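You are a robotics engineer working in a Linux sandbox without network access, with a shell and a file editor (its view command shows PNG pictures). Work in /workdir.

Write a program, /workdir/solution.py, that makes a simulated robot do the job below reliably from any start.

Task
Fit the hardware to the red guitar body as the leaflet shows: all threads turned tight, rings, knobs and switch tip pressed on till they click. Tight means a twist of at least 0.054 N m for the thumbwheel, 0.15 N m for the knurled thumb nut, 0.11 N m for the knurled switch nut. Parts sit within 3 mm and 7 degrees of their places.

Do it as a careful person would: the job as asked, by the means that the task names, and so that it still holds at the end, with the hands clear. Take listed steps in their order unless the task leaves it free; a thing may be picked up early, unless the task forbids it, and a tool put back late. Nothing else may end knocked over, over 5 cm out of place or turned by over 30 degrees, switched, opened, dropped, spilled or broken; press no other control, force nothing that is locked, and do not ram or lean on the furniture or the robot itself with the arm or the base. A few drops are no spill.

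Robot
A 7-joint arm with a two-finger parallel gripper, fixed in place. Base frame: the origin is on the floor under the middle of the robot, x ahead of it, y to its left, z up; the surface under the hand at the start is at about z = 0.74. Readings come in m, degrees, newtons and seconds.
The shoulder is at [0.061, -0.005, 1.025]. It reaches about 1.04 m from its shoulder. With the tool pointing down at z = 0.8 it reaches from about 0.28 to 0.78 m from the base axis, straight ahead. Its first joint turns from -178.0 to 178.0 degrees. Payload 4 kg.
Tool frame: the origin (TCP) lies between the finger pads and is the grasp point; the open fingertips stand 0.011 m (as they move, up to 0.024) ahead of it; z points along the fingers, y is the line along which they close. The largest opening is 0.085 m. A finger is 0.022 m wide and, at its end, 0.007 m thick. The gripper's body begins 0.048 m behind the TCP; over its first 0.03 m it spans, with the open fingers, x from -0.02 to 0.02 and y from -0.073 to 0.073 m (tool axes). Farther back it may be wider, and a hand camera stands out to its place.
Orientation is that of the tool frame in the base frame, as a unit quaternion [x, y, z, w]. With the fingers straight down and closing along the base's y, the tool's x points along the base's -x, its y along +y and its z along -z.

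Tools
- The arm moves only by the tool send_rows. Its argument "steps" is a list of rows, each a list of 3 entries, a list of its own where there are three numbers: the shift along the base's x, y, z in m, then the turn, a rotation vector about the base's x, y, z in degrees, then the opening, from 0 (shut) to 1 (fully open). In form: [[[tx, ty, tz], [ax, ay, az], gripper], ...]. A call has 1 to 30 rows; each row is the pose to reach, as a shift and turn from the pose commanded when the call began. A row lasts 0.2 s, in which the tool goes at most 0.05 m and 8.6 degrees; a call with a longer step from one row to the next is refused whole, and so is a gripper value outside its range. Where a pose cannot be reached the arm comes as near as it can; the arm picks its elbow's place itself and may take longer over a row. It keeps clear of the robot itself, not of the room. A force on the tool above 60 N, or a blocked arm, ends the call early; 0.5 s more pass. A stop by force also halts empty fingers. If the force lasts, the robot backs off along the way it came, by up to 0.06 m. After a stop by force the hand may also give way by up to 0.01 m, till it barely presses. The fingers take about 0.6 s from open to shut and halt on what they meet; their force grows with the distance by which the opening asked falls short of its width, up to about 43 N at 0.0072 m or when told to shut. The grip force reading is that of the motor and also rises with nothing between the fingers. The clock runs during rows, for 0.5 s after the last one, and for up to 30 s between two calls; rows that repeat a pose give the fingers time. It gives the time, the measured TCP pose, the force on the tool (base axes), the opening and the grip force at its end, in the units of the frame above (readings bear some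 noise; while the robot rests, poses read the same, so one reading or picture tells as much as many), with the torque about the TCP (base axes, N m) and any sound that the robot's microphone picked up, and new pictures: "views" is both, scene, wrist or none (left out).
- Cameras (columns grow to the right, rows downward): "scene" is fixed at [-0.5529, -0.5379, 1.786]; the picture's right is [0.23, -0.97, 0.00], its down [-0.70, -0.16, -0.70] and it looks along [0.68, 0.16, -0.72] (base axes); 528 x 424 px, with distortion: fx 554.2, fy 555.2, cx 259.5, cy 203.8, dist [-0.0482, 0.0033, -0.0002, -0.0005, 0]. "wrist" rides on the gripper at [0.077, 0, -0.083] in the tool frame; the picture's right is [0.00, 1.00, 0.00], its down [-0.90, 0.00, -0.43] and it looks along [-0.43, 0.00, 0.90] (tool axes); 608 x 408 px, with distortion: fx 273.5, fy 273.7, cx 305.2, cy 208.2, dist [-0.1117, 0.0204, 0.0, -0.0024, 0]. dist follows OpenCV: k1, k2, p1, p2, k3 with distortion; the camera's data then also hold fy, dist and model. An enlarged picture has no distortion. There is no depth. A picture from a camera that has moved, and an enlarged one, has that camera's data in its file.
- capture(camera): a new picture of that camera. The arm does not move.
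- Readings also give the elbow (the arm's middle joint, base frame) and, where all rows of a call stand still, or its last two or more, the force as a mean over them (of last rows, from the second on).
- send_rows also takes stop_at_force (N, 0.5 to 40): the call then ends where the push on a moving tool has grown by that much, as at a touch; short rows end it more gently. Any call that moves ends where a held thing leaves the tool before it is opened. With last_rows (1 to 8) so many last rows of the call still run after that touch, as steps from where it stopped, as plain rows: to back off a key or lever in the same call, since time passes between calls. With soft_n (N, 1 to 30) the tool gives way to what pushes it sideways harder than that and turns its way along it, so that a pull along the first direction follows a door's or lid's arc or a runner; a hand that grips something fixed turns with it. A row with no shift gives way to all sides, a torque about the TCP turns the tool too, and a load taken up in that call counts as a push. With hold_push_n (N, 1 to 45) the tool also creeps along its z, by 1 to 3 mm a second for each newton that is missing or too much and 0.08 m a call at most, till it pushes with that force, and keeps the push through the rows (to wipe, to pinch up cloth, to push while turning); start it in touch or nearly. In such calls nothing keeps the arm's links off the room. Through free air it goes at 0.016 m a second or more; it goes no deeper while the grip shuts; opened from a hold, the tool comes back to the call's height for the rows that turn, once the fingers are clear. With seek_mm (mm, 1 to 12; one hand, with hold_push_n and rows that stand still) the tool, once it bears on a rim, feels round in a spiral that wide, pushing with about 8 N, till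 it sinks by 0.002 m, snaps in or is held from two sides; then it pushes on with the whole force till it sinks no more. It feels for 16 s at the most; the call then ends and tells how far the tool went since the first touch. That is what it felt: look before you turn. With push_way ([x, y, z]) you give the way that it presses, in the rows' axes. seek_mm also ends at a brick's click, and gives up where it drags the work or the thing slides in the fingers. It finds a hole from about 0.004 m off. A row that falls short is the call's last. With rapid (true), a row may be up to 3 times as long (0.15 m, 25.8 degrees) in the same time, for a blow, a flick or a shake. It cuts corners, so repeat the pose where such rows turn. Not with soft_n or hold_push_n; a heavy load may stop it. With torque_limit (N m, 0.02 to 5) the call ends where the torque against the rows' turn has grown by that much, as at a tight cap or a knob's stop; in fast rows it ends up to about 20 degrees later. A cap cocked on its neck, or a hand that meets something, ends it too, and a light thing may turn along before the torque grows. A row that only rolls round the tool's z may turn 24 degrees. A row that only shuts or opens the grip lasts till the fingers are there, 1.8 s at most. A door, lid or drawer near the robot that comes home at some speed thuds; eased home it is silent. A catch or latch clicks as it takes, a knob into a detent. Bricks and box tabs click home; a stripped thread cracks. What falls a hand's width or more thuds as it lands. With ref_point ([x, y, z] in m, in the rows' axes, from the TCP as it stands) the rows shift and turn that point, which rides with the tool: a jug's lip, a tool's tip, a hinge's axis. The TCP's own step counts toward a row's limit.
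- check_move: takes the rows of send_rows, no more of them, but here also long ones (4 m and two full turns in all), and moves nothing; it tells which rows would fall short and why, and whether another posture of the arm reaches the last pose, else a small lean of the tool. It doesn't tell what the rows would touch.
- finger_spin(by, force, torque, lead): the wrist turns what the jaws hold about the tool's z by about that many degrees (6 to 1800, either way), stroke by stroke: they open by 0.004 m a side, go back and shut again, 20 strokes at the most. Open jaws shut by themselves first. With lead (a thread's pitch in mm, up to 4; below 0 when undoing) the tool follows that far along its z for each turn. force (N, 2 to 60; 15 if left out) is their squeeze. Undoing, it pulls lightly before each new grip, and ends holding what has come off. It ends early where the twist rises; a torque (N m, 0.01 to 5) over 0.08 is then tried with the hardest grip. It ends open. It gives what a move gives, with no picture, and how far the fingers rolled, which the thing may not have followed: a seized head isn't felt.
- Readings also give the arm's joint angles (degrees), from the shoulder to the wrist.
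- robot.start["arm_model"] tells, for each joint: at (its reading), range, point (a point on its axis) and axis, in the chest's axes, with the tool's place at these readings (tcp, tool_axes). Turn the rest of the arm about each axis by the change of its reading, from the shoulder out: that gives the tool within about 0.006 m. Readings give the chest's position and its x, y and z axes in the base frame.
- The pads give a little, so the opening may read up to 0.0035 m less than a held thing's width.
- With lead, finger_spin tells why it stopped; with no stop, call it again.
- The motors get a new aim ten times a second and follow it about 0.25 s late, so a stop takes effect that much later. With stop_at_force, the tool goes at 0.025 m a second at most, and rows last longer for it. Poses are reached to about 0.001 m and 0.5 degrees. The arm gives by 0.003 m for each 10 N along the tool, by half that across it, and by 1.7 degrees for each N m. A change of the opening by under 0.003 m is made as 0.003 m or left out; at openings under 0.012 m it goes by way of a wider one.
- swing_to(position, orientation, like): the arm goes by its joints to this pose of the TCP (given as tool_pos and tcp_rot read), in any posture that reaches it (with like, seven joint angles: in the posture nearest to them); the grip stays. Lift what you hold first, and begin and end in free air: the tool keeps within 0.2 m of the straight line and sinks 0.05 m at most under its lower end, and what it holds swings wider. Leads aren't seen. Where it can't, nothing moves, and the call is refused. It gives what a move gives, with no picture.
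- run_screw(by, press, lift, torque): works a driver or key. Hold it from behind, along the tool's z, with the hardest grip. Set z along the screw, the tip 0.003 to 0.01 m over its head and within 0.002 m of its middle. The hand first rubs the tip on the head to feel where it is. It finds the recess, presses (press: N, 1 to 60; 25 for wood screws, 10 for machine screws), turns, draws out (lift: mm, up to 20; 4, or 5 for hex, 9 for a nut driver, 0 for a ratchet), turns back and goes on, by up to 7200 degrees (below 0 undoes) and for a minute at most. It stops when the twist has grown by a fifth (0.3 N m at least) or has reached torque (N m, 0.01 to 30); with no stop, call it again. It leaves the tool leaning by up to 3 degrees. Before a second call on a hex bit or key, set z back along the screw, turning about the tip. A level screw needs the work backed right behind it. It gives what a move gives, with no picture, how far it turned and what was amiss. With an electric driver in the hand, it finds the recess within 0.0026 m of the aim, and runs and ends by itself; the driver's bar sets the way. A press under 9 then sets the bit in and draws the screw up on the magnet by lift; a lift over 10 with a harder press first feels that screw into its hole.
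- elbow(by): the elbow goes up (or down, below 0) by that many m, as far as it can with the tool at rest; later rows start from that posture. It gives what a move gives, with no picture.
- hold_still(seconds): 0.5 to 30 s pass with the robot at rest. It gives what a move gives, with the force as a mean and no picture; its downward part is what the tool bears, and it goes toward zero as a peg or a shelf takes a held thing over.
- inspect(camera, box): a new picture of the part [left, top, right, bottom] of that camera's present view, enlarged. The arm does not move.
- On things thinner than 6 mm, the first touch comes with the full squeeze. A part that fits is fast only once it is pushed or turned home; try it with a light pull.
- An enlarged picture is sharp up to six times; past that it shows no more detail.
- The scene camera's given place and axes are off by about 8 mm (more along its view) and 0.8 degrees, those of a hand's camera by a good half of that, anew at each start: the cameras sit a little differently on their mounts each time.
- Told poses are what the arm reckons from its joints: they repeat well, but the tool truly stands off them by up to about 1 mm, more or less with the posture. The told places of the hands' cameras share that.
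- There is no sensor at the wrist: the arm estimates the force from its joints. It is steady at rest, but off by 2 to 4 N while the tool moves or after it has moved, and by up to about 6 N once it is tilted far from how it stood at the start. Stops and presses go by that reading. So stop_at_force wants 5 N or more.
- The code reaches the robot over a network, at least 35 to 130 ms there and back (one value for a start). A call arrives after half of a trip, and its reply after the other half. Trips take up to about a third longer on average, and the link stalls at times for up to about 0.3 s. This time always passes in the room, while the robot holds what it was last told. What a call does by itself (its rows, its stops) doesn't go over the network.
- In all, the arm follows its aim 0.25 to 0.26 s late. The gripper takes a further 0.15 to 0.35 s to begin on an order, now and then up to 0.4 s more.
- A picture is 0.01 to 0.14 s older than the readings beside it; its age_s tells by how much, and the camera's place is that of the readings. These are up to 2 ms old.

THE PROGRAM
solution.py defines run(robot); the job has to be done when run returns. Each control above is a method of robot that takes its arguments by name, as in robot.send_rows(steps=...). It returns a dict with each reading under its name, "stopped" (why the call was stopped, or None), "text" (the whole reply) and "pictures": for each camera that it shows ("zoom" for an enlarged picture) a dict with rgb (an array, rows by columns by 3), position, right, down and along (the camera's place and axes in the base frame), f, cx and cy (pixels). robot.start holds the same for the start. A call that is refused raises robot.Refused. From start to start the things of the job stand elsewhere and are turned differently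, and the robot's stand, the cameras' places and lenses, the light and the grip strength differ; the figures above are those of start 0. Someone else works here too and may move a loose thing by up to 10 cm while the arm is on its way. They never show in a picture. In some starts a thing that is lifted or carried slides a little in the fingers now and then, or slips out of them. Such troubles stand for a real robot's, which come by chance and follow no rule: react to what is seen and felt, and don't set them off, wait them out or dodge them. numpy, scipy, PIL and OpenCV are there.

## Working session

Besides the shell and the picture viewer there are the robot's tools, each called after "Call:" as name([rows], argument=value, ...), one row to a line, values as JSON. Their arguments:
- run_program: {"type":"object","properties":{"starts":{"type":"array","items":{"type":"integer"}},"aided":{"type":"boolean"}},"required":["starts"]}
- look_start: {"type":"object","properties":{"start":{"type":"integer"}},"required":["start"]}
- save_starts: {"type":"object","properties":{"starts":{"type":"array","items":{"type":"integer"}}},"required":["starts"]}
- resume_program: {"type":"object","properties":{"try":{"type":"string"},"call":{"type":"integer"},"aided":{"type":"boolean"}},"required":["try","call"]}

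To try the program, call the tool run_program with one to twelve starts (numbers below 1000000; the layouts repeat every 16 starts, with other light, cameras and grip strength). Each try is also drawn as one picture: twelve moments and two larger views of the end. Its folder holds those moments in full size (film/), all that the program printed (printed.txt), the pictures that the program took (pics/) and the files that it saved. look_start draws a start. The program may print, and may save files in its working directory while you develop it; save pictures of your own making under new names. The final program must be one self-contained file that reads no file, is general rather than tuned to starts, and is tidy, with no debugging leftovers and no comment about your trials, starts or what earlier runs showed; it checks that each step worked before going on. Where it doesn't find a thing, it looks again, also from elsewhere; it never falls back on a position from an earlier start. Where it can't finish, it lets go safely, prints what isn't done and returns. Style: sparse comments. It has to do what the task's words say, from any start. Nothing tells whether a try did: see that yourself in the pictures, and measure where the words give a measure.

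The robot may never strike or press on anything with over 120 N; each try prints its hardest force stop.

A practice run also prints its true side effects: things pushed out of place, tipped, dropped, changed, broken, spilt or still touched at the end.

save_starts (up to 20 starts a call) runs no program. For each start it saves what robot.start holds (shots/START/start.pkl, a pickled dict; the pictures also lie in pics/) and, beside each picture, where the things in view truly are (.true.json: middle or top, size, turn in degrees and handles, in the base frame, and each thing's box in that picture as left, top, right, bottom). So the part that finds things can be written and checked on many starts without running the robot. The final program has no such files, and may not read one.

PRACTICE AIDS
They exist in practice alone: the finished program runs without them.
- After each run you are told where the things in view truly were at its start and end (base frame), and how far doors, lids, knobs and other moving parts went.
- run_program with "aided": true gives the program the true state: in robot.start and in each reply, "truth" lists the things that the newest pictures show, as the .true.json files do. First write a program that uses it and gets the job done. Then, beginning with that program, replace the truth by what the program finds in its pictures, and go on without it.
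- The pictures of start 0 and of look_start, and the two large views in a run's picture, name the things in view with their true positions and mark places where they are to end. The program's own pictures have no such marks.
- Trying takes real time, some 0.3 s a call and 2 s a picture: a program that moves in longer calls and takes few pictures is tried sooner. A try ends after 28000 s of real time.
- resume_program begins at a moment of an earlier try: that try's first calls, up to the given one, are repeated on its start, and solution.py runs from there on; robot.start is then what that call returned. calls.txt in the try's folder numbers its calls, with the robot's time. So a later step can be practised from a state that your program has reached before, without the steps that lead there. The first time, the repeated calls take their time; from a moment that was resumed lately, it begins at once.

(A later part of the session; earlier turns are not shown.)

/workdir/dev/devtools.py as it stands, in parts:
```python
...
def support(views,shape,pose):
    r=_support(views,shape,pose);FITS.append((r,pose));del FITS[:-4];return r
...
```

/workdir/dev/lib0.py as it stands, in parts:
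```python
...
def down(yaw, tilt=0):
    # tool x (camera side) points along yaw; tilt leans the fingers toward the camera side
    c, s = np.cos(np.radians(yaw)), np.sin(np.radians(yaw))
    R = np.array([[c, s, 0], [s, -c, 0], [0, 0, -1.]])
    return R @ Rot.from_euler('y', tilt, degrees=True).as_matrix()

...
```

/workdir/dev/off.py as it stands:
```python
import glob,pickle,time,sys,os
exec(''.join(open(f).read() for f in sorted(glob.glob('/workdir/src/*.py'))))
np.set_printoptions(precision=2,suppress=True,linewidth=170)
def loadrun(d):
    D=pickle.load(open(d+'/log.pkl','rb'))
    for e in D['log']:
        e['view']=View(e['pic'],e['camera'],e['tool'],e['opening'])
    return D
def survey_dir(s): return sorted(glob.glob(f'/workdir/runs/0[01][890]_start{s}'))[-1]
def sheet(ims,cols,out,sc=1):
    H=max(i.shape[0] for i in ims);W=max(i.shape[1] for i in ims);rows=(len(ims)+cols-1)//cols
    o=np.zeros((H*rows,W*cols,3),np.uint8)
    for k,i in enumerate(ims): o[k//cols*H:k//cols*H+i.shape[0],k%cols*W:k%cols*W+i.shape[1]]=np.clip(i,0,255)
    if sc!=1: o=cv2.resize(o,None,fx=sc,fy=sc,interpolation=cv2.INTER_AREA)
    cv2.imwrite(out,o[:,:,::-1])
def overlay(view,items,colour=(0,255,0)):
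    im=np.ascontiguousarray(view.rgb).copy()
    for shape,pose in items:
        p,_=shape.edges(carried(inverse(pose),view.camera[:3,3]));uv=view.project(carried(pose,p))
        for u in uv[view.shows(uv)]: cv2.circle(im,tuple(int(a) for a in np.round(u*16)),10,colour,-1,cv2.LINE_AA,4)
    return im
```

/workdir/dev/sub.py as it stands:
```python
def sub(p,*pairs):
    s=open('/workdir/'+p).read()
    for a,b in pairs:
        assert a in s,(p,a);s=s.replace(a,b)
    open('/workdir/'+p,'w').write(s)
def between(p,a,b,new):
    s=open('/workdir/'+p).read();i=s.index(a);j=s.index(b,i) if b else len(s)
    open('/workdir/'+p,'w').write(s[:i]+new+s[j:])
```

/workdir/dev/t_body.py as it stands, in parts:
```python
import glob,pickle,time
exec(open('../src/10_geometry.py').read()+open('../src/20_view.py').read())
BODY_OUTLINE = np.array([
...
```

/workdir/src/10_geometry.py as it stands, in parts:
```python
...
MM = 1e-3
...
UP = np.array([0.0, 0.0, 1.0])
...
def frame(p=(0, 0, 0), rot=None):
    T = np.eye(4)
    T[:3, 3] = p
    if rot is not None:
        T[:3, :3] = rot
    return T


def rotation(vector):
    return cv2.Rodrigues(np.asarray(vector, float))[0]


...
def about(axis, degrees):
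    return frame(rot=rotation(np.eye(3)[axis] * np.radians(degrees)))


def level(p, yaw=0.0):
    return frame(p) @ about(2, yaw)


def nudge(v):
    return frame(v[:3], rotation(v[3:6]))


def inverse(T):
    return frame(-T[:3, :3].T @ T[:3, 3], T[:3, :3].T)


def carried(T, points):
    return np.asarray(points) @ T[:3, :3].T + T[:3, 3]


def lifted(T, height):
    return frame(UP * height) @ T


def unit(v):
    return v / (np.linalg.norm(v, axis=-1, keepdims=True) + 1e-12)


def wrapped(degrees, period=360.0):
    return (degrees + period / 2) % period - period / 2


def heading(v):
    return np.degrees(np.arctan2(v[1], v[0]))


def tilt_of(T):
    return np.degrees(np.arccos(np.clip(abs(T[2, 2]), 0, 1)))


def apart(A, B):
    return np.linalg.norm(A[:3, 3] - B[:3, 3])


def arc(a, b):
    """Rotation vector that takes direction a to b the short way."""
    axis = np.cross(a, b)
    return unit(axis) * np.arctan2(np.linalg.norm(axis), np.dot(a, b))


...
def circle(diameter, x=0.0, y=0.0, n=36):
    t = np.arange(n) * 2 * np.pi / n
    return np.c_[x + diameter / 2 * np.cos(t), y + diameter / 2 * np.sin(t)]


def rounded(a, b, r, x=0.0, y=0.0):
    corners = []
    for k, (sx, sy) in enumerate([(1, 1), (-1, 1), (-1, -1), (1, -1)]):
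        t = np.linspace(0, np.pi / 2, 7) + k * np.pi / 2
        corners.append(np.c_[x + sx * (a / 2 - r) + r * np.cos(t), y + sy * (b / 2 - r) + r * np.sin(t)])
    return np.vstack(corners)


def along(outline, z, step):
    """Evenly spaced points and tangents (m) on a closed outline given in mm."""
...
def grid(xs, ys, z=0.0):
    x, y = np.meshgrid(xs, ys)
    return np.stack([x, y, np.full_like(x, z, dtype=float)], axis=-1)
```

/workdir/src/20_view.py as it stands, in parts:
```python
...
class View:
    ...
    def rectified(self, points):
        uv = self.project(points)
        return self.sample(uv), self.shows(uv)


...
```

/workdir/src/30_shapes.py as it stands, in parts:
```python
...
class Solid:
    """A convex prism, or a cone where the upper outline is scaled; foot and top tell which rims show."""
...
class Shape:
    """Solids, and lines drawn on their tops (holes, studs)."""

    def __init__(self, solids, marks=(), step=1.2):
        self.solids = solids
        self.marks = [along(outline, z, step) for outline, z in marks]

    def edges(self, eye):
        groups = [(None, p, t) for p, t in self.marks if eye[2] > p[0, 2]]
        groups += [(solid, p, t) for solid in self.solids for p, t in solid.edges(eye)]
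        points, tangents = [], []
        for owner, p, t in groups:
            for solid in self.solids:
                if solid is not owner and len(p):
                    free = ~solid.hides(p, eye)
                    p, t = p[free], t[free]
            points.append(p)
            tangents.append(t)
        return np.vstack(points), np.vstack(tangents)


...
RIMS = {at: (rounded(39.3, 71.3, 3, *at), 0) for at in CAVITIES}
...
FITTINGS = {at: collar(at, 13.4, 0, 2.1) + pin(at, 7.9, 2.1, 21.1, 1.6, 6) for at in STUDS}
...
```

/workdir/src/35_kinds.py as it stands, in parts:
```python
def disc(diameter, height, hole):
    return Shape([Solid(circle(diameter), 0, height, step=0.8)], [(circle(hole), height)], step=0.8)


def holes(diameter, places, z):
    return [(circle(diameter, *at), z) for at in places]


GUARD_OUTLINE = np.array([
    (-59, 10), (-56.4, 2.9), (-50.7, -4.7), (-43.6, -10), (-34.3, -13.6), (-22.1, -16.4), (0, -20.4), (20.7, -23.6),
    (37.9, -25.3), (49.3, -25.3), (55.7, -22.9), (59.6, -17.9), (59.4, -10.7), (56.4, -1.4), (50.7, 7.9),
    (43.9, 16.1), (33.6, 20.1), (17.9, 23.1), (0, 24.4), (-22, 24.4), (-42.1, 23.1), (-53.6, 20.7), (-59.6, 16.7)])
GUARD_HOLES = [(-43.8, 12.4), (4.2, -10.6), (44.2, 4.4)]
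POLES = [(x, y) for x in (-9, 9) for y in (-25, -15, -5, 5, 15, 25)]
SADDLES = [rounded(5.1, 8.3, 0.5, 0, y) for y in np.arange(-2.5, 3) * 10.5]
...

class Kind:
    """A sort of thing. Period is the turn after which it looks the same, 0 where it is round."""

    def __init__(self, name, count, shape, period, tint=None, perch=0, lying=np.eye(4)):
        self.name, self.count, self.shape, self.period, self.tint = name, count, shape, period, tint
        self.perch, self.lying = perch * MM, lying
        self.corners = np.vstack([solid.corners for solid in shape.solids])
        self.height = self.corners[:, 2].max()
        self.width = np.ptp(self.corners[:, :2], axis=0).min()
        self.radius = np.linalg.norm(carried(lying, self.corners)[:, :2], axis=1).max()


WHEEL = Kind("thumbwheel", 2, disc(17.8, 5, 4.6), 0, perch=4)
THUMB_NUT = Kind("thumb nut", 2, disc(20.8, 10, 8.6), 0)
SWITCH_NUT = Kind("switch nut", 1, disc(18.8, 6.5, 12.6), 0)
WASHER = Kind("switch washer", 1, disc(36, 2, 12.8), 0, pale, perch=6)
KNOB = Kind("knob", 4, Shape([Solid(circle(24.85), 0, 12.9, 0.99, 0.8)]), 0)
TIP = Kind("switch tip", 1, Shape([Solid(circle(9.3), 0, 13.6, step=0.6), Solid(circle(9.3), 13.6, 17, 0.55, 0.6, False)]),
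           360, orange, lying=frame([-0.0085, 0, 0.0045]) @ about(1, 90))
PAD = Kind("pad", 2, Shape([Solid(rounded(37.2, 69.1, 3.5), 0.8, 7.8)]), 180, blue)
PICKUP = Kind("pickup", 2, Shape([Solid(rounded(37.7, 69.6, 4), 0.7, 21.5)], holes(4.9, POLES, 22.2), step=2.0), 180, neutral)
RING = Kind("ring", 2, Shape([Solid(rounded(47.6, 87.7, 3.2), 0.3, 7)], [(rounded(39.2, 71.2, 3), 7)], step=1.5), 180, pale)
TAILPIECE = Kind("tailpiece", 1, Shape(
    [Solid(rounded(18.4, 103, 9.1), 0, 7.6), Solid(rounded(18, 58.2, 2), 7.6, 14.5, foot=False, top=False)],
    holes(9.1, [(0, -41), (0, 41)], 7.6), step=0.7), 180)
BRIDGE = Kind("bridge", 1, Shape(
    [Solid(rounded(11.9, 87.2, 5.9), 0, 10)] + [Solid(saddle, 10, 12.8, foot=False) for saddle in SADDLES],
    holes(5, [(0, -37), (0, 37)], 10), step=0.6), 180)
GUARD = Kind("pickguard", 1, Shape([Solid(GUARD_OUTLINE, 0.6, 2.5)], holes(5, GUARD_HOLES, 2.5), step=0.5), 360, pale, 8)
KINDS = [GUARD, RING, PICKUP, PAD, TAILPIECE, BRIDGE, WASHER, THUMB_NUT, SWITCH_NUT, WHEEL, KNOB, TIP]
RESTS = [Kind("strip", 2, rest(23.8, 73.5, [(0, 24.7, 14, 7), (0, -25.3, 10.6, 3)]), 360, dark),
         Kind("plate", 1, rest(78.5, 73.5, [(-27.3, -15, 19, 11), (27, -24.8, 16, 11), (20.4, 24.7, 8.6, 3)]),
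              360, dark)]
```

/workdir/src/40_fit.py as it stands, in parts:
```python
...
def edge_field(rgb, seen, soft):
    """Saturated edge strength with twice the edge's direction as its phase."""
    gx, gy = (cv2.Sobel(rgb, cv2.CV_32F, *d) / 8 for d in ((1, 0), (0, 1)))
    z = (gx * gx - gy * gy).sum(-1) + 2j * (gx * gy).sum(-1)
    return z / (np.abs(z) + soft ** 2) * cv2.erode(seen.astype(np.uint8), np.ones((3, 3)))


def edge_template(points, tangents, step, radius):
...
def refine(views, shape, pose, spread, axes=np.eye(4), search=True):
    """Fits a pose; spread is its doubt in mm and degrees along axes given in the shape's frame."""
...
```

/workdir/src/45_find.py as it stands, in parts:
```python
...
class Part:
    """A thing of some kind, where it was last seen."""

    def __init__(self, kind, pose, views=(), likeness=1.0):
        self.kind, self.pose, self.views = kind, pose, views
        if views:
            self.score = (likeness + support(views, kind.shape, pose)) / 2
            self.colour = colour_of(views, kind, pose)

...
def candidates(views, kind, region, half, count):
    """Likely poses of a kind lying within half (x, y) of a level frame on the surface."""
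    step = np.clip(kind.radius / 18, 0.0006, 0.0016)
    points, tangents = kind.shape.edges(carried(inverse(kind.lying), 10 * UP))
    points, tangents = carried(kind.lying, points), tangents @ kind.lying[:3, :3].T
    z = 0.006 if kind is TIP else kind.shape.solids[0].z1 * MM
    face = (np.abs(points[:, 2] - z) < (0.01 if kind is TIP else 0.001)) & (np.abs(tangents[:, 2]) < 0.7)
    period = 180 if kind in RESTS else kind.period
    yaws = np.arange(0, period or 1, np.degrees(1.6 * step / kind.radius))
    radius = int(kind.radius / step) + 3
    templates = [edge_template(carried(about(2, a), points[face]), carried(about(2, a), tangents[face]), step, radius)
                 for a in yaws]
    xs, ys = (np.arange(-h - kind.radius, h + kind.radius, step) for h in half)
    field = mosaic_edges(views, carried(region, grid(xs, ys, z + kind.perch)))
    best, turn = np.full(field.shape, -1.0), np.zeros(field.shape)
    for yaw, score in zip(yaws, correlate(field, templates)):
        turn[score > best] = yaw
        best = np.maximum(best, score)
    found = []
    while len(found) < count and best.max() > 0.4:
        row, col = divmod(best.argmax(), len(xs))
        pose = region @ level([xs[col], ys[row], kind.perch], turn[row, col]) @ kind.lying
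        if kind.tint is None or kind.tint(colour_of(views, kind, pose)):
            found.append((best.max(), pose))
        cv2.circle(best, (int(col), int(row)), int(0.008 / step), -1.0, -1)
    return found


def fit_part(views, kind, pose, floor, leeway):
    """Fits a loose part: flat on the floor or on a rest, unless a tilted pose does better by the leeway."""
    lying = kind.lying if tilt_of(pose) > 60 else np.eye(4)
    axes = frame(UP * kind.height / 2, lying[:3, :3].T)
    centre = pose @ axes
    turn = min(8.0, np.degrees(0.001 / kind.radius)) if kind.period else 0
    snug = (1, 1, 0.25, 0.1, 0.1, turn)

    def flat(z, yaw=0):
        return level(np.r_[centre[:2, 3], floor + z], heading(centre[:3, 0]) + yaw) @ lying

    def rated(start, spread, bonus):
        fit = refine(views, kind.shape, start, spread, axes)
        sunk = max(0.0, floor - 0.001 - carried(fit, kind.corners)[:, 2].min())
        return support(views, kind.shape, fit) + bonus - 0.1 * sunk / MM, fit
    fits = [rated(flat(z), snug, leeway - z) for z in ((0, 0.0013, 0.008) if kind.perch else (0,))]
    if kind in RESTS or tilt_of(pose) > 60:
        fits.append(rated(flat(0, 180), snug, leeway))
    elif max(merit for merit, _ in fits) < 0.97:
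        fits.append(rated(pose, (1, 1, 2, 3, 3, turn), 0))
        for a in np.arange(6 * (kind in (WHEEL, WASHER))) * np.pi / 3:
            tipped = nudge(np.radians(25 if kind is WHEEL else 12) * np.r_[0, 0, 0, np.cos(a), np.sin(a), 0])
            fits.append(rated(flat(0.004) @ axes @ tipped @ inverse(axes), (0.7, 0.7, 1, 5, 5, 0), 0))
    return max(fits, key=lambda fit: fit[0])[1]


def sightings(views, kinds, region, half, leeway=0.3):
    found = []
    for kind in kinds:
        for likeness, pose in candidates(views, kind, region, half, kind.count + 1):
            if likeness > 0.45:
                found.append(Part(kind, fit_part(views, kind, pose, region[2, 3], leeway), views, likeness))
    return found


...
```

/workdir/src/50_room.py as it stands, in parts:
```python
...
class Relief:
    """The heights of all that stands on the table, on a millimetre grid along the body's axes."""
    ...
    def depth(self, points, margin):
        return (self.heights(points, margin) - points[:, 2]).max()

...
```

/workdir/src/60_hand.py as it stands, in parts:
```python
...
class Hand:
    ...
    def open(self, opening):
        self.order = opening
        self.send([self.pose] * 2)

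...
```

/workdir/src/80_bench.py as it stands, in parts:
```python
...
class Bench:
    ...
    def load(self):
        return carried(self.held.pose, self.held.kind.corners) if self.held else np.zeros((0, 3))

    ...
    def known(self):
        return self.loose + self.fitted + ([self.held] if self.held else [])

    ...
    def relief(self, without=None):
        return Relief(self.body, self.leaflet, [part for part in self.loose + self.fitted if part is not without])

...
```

View /workdir/v/a.png

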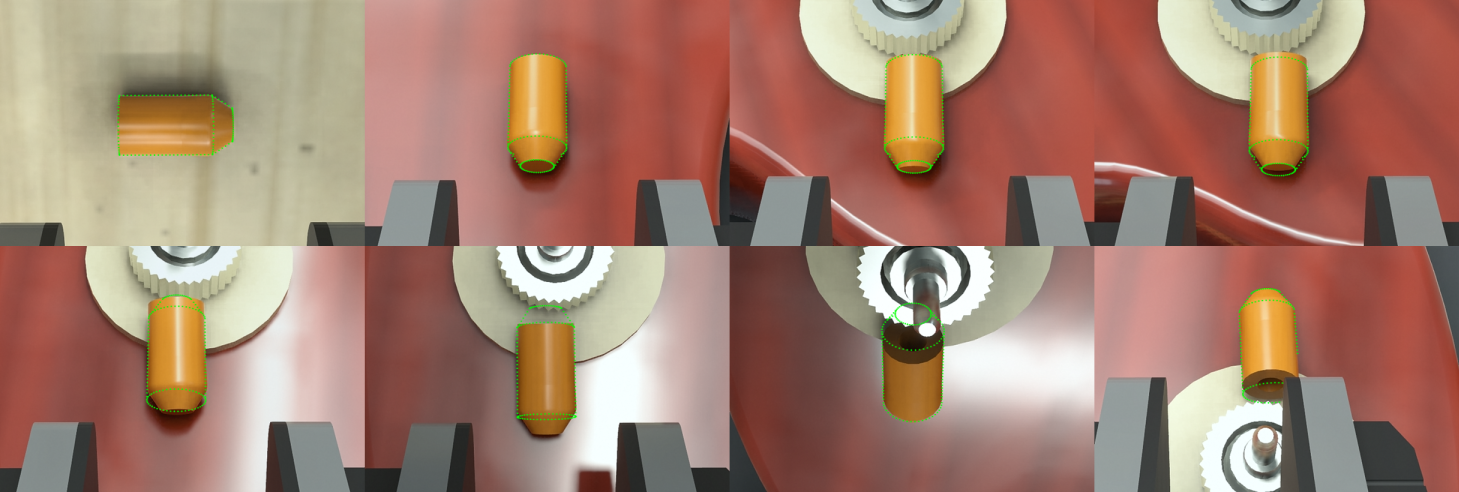

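```bash
cd /workdir && cp -r src /tmp/src_021 && cat > /tmp/ed.py <<'E'
exec(open('/workdir/dev/sub.py').read())
sub('src/10_geometry.py',('''def apart(A, B):''','''def posture(T):
    """How a part lies: 0 on its foot, 1 on its side, 2 upside down."""
    return int(T[2, 2] < 0.5) + int(T[2, 2] < -0.5)


def apart(A, B):'''),
('''    axis = np.cross(a, b)
    return unit(axis) * np.arctan2(np.linalg.norm(axis), np.dot(a, b))''','''    axis = np.cross(a, b) + (0, -1e-9, 0)
    return unit(axis) * np.arctan2(np.linalg.norm(axis), np.dot(a, b))'''),
('''    return v / (np.linalg.norm(v, axis=-1, keepdims=True) + 1e-12)''','''    return v / (np.linalg.norm(v, axis=-1, keepdims=True) + 1e-18)'''))
sub('src/30_shapes.py',('''    """Solids, and lines drawn on their tops (holes, studs)."""

    def __init__(self, solids, marks=(), step=1.2):
        self.solids = solids
        self.marks = [along(outline, z, step) for outline, z in marks]

    def edges(self, eye):
        groups = [(None, p, t) for p, t in self.marks if eye[2] > p[0, 2]]
''','''    """Solids, and lines drawn on their tops and under their foot (holes, studs)."""

    def __init__(self, solids, marks=(), step=1.2, under=()):
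        self.solids = solids
        self.marks = [along(outline, z, step) for outline, z in marks]
        self.under = [along(outline, z, step) for outline, z in under]

    def edges(self, eye):
        groups = [(None, p, t) for p, t in self.marks if eye[2] > p[0, 2]]
        groups += [(None, p, t) for p, t in self.under if eye[2] < p[0, 2]]
'''))
sub('src/35_kinds.py',
('''[(circle(hole), height)], step=0.8)''','''[(circle(hole), height)], 0.8, [(circle(hole), 0)])'''))
between('src/35_kinds.py','class Kind:','RESTS =','''class Kind:
    """A sort of thing. Period is the turn after which it looks the same, 0 where it is round."""

    def __init__(self, name, count, shape, period, tint=None, perch=0, reversible=False, lies=0):
        self.name, self.count, self.shape, self.period, self.tint = name, count, shape, period, tint
        self.perch, self.reversible = perch * MM, reversible
        self.corners = np.vstack([solid.corners for solid in shape.solids])
        self.height = self.corners[:, 2].max()
        self.width, self.length = sorted(np.ptp(self.corners[:, :2], axis=0))
        self.middle = frame(UP * self.height / 2)
        self.postures = [np.eye(4), self.resting((-1, 0, 0)), self.resting(-UP)]
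        self.lying = self.postures[lies]
        self.radius = np.linalg.norm(carried(self.lying, self.corners)[:, :2], axis=1).max()

    def resting(self, up):
        """Its pose on the ground over the origin with the given direction of its own upward."""
        pose = frame(rot=rotation(arc(up, UP))) @ inverse(self.middle)
        return lifted(pose, -carried(pose, self.corners)[:, 2].min())

    def plain(self, pose):
        """The one of a pose's look-alikes that has its top up if it can, and its -x side above its +x side."""
        if self.reversible and pose[2, 2] < 0:
            pose = pose @ self.middle @ about(1, 180) @ inverse(self.middle)
        turn = heading(-pose[2]) if posture(pose) else 0
        return pose @ about(2, turn - wrapped(turn, self.period) if self.period else turn)


WHEEL = Kind("thumbwheel", 2, disc(17.8, 5, 4.6), 0, perch=4, reversible=True)
THUMB_NUT = Kind("thumb nut", 2, disc(20.8, 10, 8.6), 0, reversible=True)
SWITCH_NUT = Kind("switch nut", 1, disc(18.8, 6.5, 12.6), 0, reversible=True)
WASHER = Kind("switch washer", 1, disc(36, 2, 12.8), 0, pale, perch=6, reversible=True)
KNOB = Kind("knob", 4, Shape([Solid(circle(24.85), 0, 12.9, 0.99, 0.8)], step=0.5, under=[(circle(6.6), 0)]), 0)
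TIP = Kind("switch tip", 1, Shape([Solid(circle(9.3), 0, 14.4, step=0.6), Solid(circle(9.3), 14.4, 17.5, 0.57, 0.6, False)],
                                  step=0.6, under=[(circle(4.2), 0)]), 0, orange, lies=1)
PAD = Kind("pad", 2, Shape([Solid(rounded(37.2, 69.1, 3.5), 0.8, 7.8)]), 180, blue, reversible=True)
PICKUP = Kind("pickup", 2, Shape([Solid(rounded(37.7, 69.6, 4), 0.7, 21.5)], holes(4.9, POLES, 22.2), 2.0), 180, neutral)
RING = Kind("ring", 2, Shape([Solid(rounded(47.6, 87.7, 3.2), 0.3, 7)], [(rounded(39.2, 71.2, 3), 7)], 1.5,
                             [(rounded(39.2, 71.2, 3), 0.3)]), 180, pale, reversible=True)
TAILPIECE = Kind("tailpiece", 1, Shape(
    [Solid(rounded(18.4, 103, 9.1), 0, 7.6), Solid(rounded(18, 58.2, 2), 7.6, 14.5, foot=False, top=False)],
    holes(9.1, [(0, -41), (0, 41)], 7.6), 0.7, holes(9.1, [(0, -41), (0, 41)], 0)), 180)
BRIDGE = Kind("bridge", 1, Shape(
    [Solid(rounded(11.9, 87.2, 5.9), 0, 10)] + [Solid(saddle, 10, 12.8, foot=False) for saddle in SADDLES],
    holes(5, [(0, -37), (0, 37)], 10), 0.6, holes(5, [(0, -37), (0, 37)], 0)), 180)
GUARD = Kind("pickguard", 1, Shape([Solid(GUARD_OUTLINE, 0.6, 2.5)], holes(5, GUARD_HOLES, 2.5), 0.5), 360, pale, 8)
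KINDS = [GUARD, RING, PICKUP, PAD, TAILPIECE, BRIDGE, WASHER, THUMB_NUT, SWITCH_NUT, WHEEL, KNOB, TIP]
''')
sub('src/45_find.py',
('''    def __init__(self, kind, pose, views=(), likeness=1.0):
        self.kind, self.pose, self.views = kind, pose, views
''','''    def __init__(self, kind, pose, views=(), likeness=1.0):
        self.kind, self.pose, self.views = kind, pose, []
'''),
('''    period = 180 if kind in RESTS else kind.period
''','''    period = 180 if kind in RESTS else 360 if kind is TIP else kind.period
'''))
between('src/45_find.py','def fit_part','def sightings','''def fit_part(views, kind, pose, floor, leeway):
    """Fits a loose part: flat on the floor or on a rest, unless a tilted pose does better by the leeway."""
    pose = kind.plain(pose)
    lying = kind.postures[posture(pose)]
    axes = kind.middle @ frame(rot=lying[:3, :3].T)
    centre = pose @ axes
    turn = min(8.0, np.degrees(0.001 / kind.radius)) if kind.period or posture(pose) == 1 else 0
    snug = (1, 1, 0.25, 0.1, 0.1, turn)
    lowest = min(floor, carried(pose, kind.corners)[:, 2].min()) - 0.001

    def flat(z, yaw=0):
        return level(np.r_[centre[:2, 3], floor + z], heading(centre[:3, 0]) + yaw) @ lying

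    def rated(start, spread, bonus):
        fit = refine(views, kind.shape, start, spread, axes)
        sunk = max(0.0, lowest - carried(fit, kind.corners)[:, 2].min())
        return support(views, kind.shape, fit) + bonus - 0.1 * sunk / MM, fit
    fits = [rated(flat(z), snug, leeway - z) for z in ((0, 0.0013, 0.008) if kind.perch else (0,))]
    if kind in RESTS or kind is TIP:
        fits.append(rated(flat(0, 180), snug, leeway))
    if kind not in RESTS and max(merit for merit, _ in fits) < 0.97:
        fits.append(rated(pose, (1, 1, 2, 3, 3, turn), 0))
        for a in np.arange(6 * (kind in (WHEEL, WASHER))) * np.pi / 3:
            tipped = nudge(np.radians(25 if kind is WHEEL else 12) * np.r_[0, 0, 0, np.cos(a), np.sin(a), 0])
            fits.append(rated(flat(0.004) @ axes @ tipped @ inverse(axes), (0.7, 0.7, 1, 5, 5, 0), 0))
    return kind.plain(max(fits, key=lambda fit: fit[0])[1])


''')
open('/workdir/src/47_hunt.py','w').write('''

# ---------------------------------------------------------------- finding a part that has tumbled

def attitudes(kind):
    """Ways in which a part can be tipped against a line of sight."""
    rolls = range(-45, 46, 15) if kind is GUARD else range(0, 91 if kind.reversible else 181, 15)
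    pitches = range(-42, 43, 14) if kind.period else (0,)
    return [about(0, pitch) @ about(1, roll) @ inverse(kind.middle) for roll, pitch in product(rolls, pitches)]


def strange_edges(view, plane, span, known):
    """The edge field on a plane, less the edges of the known posed shapes."""
    rgb, seen = view.rectified(carried(plane, grid(span, span)))
    eye = carried(inverse(plane), view.camera[:3, 3])
    explained = np.zeros(seen.shape, np.uint8)
    for shape, pose in known:
        p = carried(inverse(plane) @ pose, shape.edges(carried(inverse(pose), view.camera[:3, 3]))[0])
        cells = (p[:, :2] * eye[2] / (eye[2] - p[:, 2:]) - span[0]) / (span[1] - span[0])
        for u, v in np.round(cells).astype(int).tolist():
            cv2.circle(explained, (u, v), 1, 1, -1)
    return edge_field(rgb, seen, soft=5) * (1 - 0.75 * explained)


def glimpses(view, kind, centre, half, heights, known):
    """Likely poses of a part in any attitude within half of a point, its middle between two heights."""
    eye = view.camera[:3, 3]
    facing = frame(eye, rotation(arc(UP, unit(eye - centre))))
    near, far = (eye[2] - np.array(heights[::-1])) / facing[2, 2]
    depths = np.linspace(near, far, int(2 + (far - near) / min(0.025, 0.0007 / kind.radius)))
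    step = np.clip(kind.radius / 16, 0.0006, 0.0018)
    radius, inner = int(1.1 * np.hypot(kind.radius, kind.height / 2) / step) + 3, int(half / step)
    n = fft.next_fast_len(2 * (inner + radius) + 1)
    span = (np.arange(n) - inner - radius) * step
    planes = [facing @ frame(-depth * UP) for depth in depths]
    spectra = fft.fft2(np.complex64([strange_edges(view, plane, span, known) for plane in planes]))
    peaks = []
    for attitude in attitudes(kind):
        points, tangents = kind.shape.edges(carried(inverse(attitude), UP * depths.mean()))
        points, tangents = carried(attitude, points), tangents @ attitude[:3, :3].T
        broadside = np.abs(tangents[:, 2]) < 0.85
        points, tangents = (points / (1 - points[:, 2:] / depths.mean()))[broadside], tangents[broadside]
        for yaw in np.arange(0, 360, np.degrees(1.8 * step / kind.radius) if kind.period else 12):
            turn = about(2, yaw)
            template = edge_template(carried(turn, points), carried(turn, tangents), step, radius)
            scores = fft.ifft2(spectra * np.conj(fft.fft2(template, (n, n)))).real[:, :2 * inner + 1, :2 * inner + 1]
            i, row, col = np.unravel_index(scores.argmax(), scores.shape)
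            pose = planes[i] @ frame(np.r_[col - inner, row - inner, 0] * step) @ turn @ attitude
            peaks.append((scores[i, row, col] * len(points) ** 0.25, pose))
    return [pose for _, pose in sorted(peaks, key=lambda peak: -peak[0])]


def distinct(kind, poses, count):
    """The first few poses that differ from each other."""
    ends = [(0, 0, 0), (0, 0, kind.height)] + [(0, y * kind.length / 2, 0) for y in (-1, 1) if kind.period]
    kept = []
    for pose in poses:
        marks = carried(pose, ends)
        if all(np.linalg.norm(marks[:, None] - other, axis=2).min(1).max() > 0.003 + kind.radius / 10
               or pose[:3, 2] @ known[:3, 2] < 0.95 for known, other in kept):
            kept.append((pose, marks))
            if len(kept) == count:
                break
    return [pose for pose, _ in kept]


def tumbled(views, kind, centre, half, relief, known):
    """The part near a point in whatever attitude, by a view from above and others from the side; or None."""
    ground = relief.heights(grid(*(c + np.linspace(-half, half, 25) for c in centre[:2])), 0)
    heights = ground.min() + 0.003, np.percentile(ground, 97) + 0.012 + kind.radius / 3
    eye = views[0].camera[:3, 3]

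    def fitted(seen, pose, spread):
        sight = rotation(arc(UP, unit(eye - pose[:3, 3])))
        return refine(seen, kind.shape, pose, spread, kind.middle @ frame(rot=pose[:3, :3].T @ sight))

    def merit(seen, pose):
        corners = carried(pose, kind.corners)
        under = carried(pose, np.vstack([kind.corners * (s, s, 1) for s in (1, 0.7, 0.4, 0.1)]))
        buried = np.mean(relief.heights(corners, 0) - corners[:, 2] > (0.004 if len(seen) > 1 else 0.015))
        afloat = max(0.0, -relief.depth(under, 3) - (0.003 if len(seen) > 1 else 0.015))
        edges = len(kind.shape.edges(carried(inverse(pose), eye))[0])
        return support(seen, kind.shape, pose) - 0.5 * buried - 20 * afloat + 0.15 * np.log(edges)
    poses = distinct(kind, glimpses(views[0], kind, centre, half, heights, known), 40)
    turn = np.degrees(0.001 / kind.radius)
    for seen, spread, count in ((views[:1], (0.7, 0.7, 4, 5, 5, turn), 14), (views, (0.7, 0.7, 6, 3, 3, turn / 2), 6),
                                (views, (1, 1, 1.5, 6, 6, turn), 1)):
        poses = [fitted(seen, pose, spread) for pose in poses]
        poses = distinct(kind, sorted(poses, key=lambda pose: -merit(seen, pose)), count)
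    part = Part(kind, kind.plain(poses[0]), views, support(views, kind.shape, poses[0]))
    part.views = views
    sunk = np.mean(relief.heights(carried(part.pose, kind.corners), 0) - carried(part.pose, kind.corners)[:, 2] > 0.004)
    return part if part.score - 0.5 * sunk > 0.6 and (kind.tint is None or kind.tint(part.colour)) else None
''')
E
python3 /tmp/ed.py && cat > dev/t_hunt.py <<'E'
exec(open('/workdir/dev/off.py').read())
K={k.name:k for k in KINDS+RESTS}
def setup(r):
    D=loadrun('/workdir/runs/'+r);L={e['call']:e['view'] for e in D['log']}
    S=pickle.load(open(max(glob.glob(f'/workdir/runs/{r}/state_*.pkl'),key=lambda f:int(f.split('_')[-1][:-4])),'rb'))
    return L,S,{g:[Part(K[a[0]],a[1]) for a in S['parts'][g]] for g in('loose','fitted')}
ims=[]
for r,kind,at,calls in (('021_start5',RING,(-45,0),(510,513,519,517)),('021_start11',TAILPIECE,(-280,80),(172,174,175,177))):
    L,S,P=setup(r);body=S['body'];c=carried(body,[at[0]*MM,at[1]*MM,0 if kind is RING else -.046])
    parts=[p for p in P['loose']+P['fitted'] if p.kind is not kind]
    rel=Relief(body,S['leaflet'],parts);known=[(p.kind.shape,p.pose) for p in parts]+[(Shape(sum(FITTINGS.values(),[]),RIMS.values()),body)]
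    views=[L[x] for x in calls];t=time.time()
    p=tumbled(views,kind,c,.06,rel,known)
    print(r,time.time()-t,p and (p.score,(inverse(body)@p.pose)[:3,3]*1e3,tilt_of(p.pose),p.middle,p.colour))
    if p: ims+=[overlay(v,[(kind.shape,p.pose)]) for v in views[:3]]
sheet(ims,3,'/workdir/v/a.png',.75)
E
python3 dev/t_hunt.py
```

```text
021_start5 6.099591016769409 (np.float64(0.8954730205265157), array([-48.81,  -1.17,   5.98]), np.float64(12.817673275219718), array([ 0.39, -0.35,  0.8 ]), array([222.68, 203.94, 169.93], dtype=float32))
021_start11 11.12137246131897 None
```

View /workdir/v/a.png

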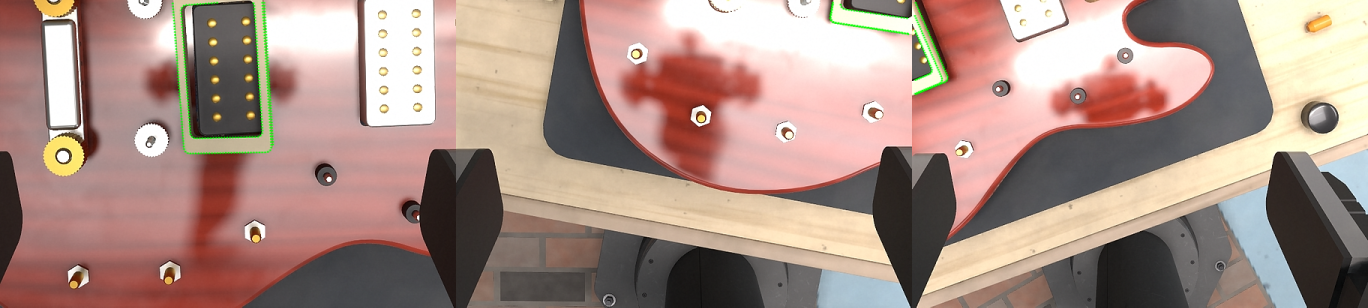

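```bash
cd /workdir && wc -l src/*.py && ls dev runs
```

```text
  136 src/10_geometry.py
   97 src/20_view.py
   96 src/30_shapes.py
  100 src/35_kinds.py
  173 src/40_fit.py
  119 src/45_find.py
   93 src/47_hunt.py
   91 src/50_room.py
  182 src/60_hand.py
   90 src/70_grips.py
  173 src/80_bench.py
  124 src/85_handling.py
  254 src/87_fitting.py
   17 src/90_run.py
 1745 total
dev:
_state.py
devtools.py
e1.py
e10.py
e11.py
e12.py
e2.py
e3.py
e4.py
e5.py
e6.py
e7.py
e8.py
e9.py
fit0.py
fixstart.py
geo.py
lib0.py
m1.py
m2.py
m3.py
m4.py
m5.py
m6.py
m7.py
mkres.py
off.py
p.sh
show.py
sub.py
sum.sh
t_body.py
t_dims.py
t_find.py
t_grips.py
t_hunt.py
t_leaf.py
t_reach.py
t_rest.py
t_room.py
t_shapes.py
t_tip.py
t_v.py
tile.py
v1.py
v2.py
v3.py

runs:
002_start1
003_start1
004_start1
005_start1
006_start1
008_start1
008_start11
009_start0
009_start2
009_start3
009_start4
009_start5
009_start6
009_start7
009_start8
010_start10
010_start11
010_start12
010_start13
010_start14
010_start15
010_start9
011_start1
012_start9
013_start9
014_start9
015_start9
016_start9
017_start9
018_start9
019_start9
020_start1
020_start3
020_start7
020_start9
021_start0
021_start11
021_start5
021_start7
```

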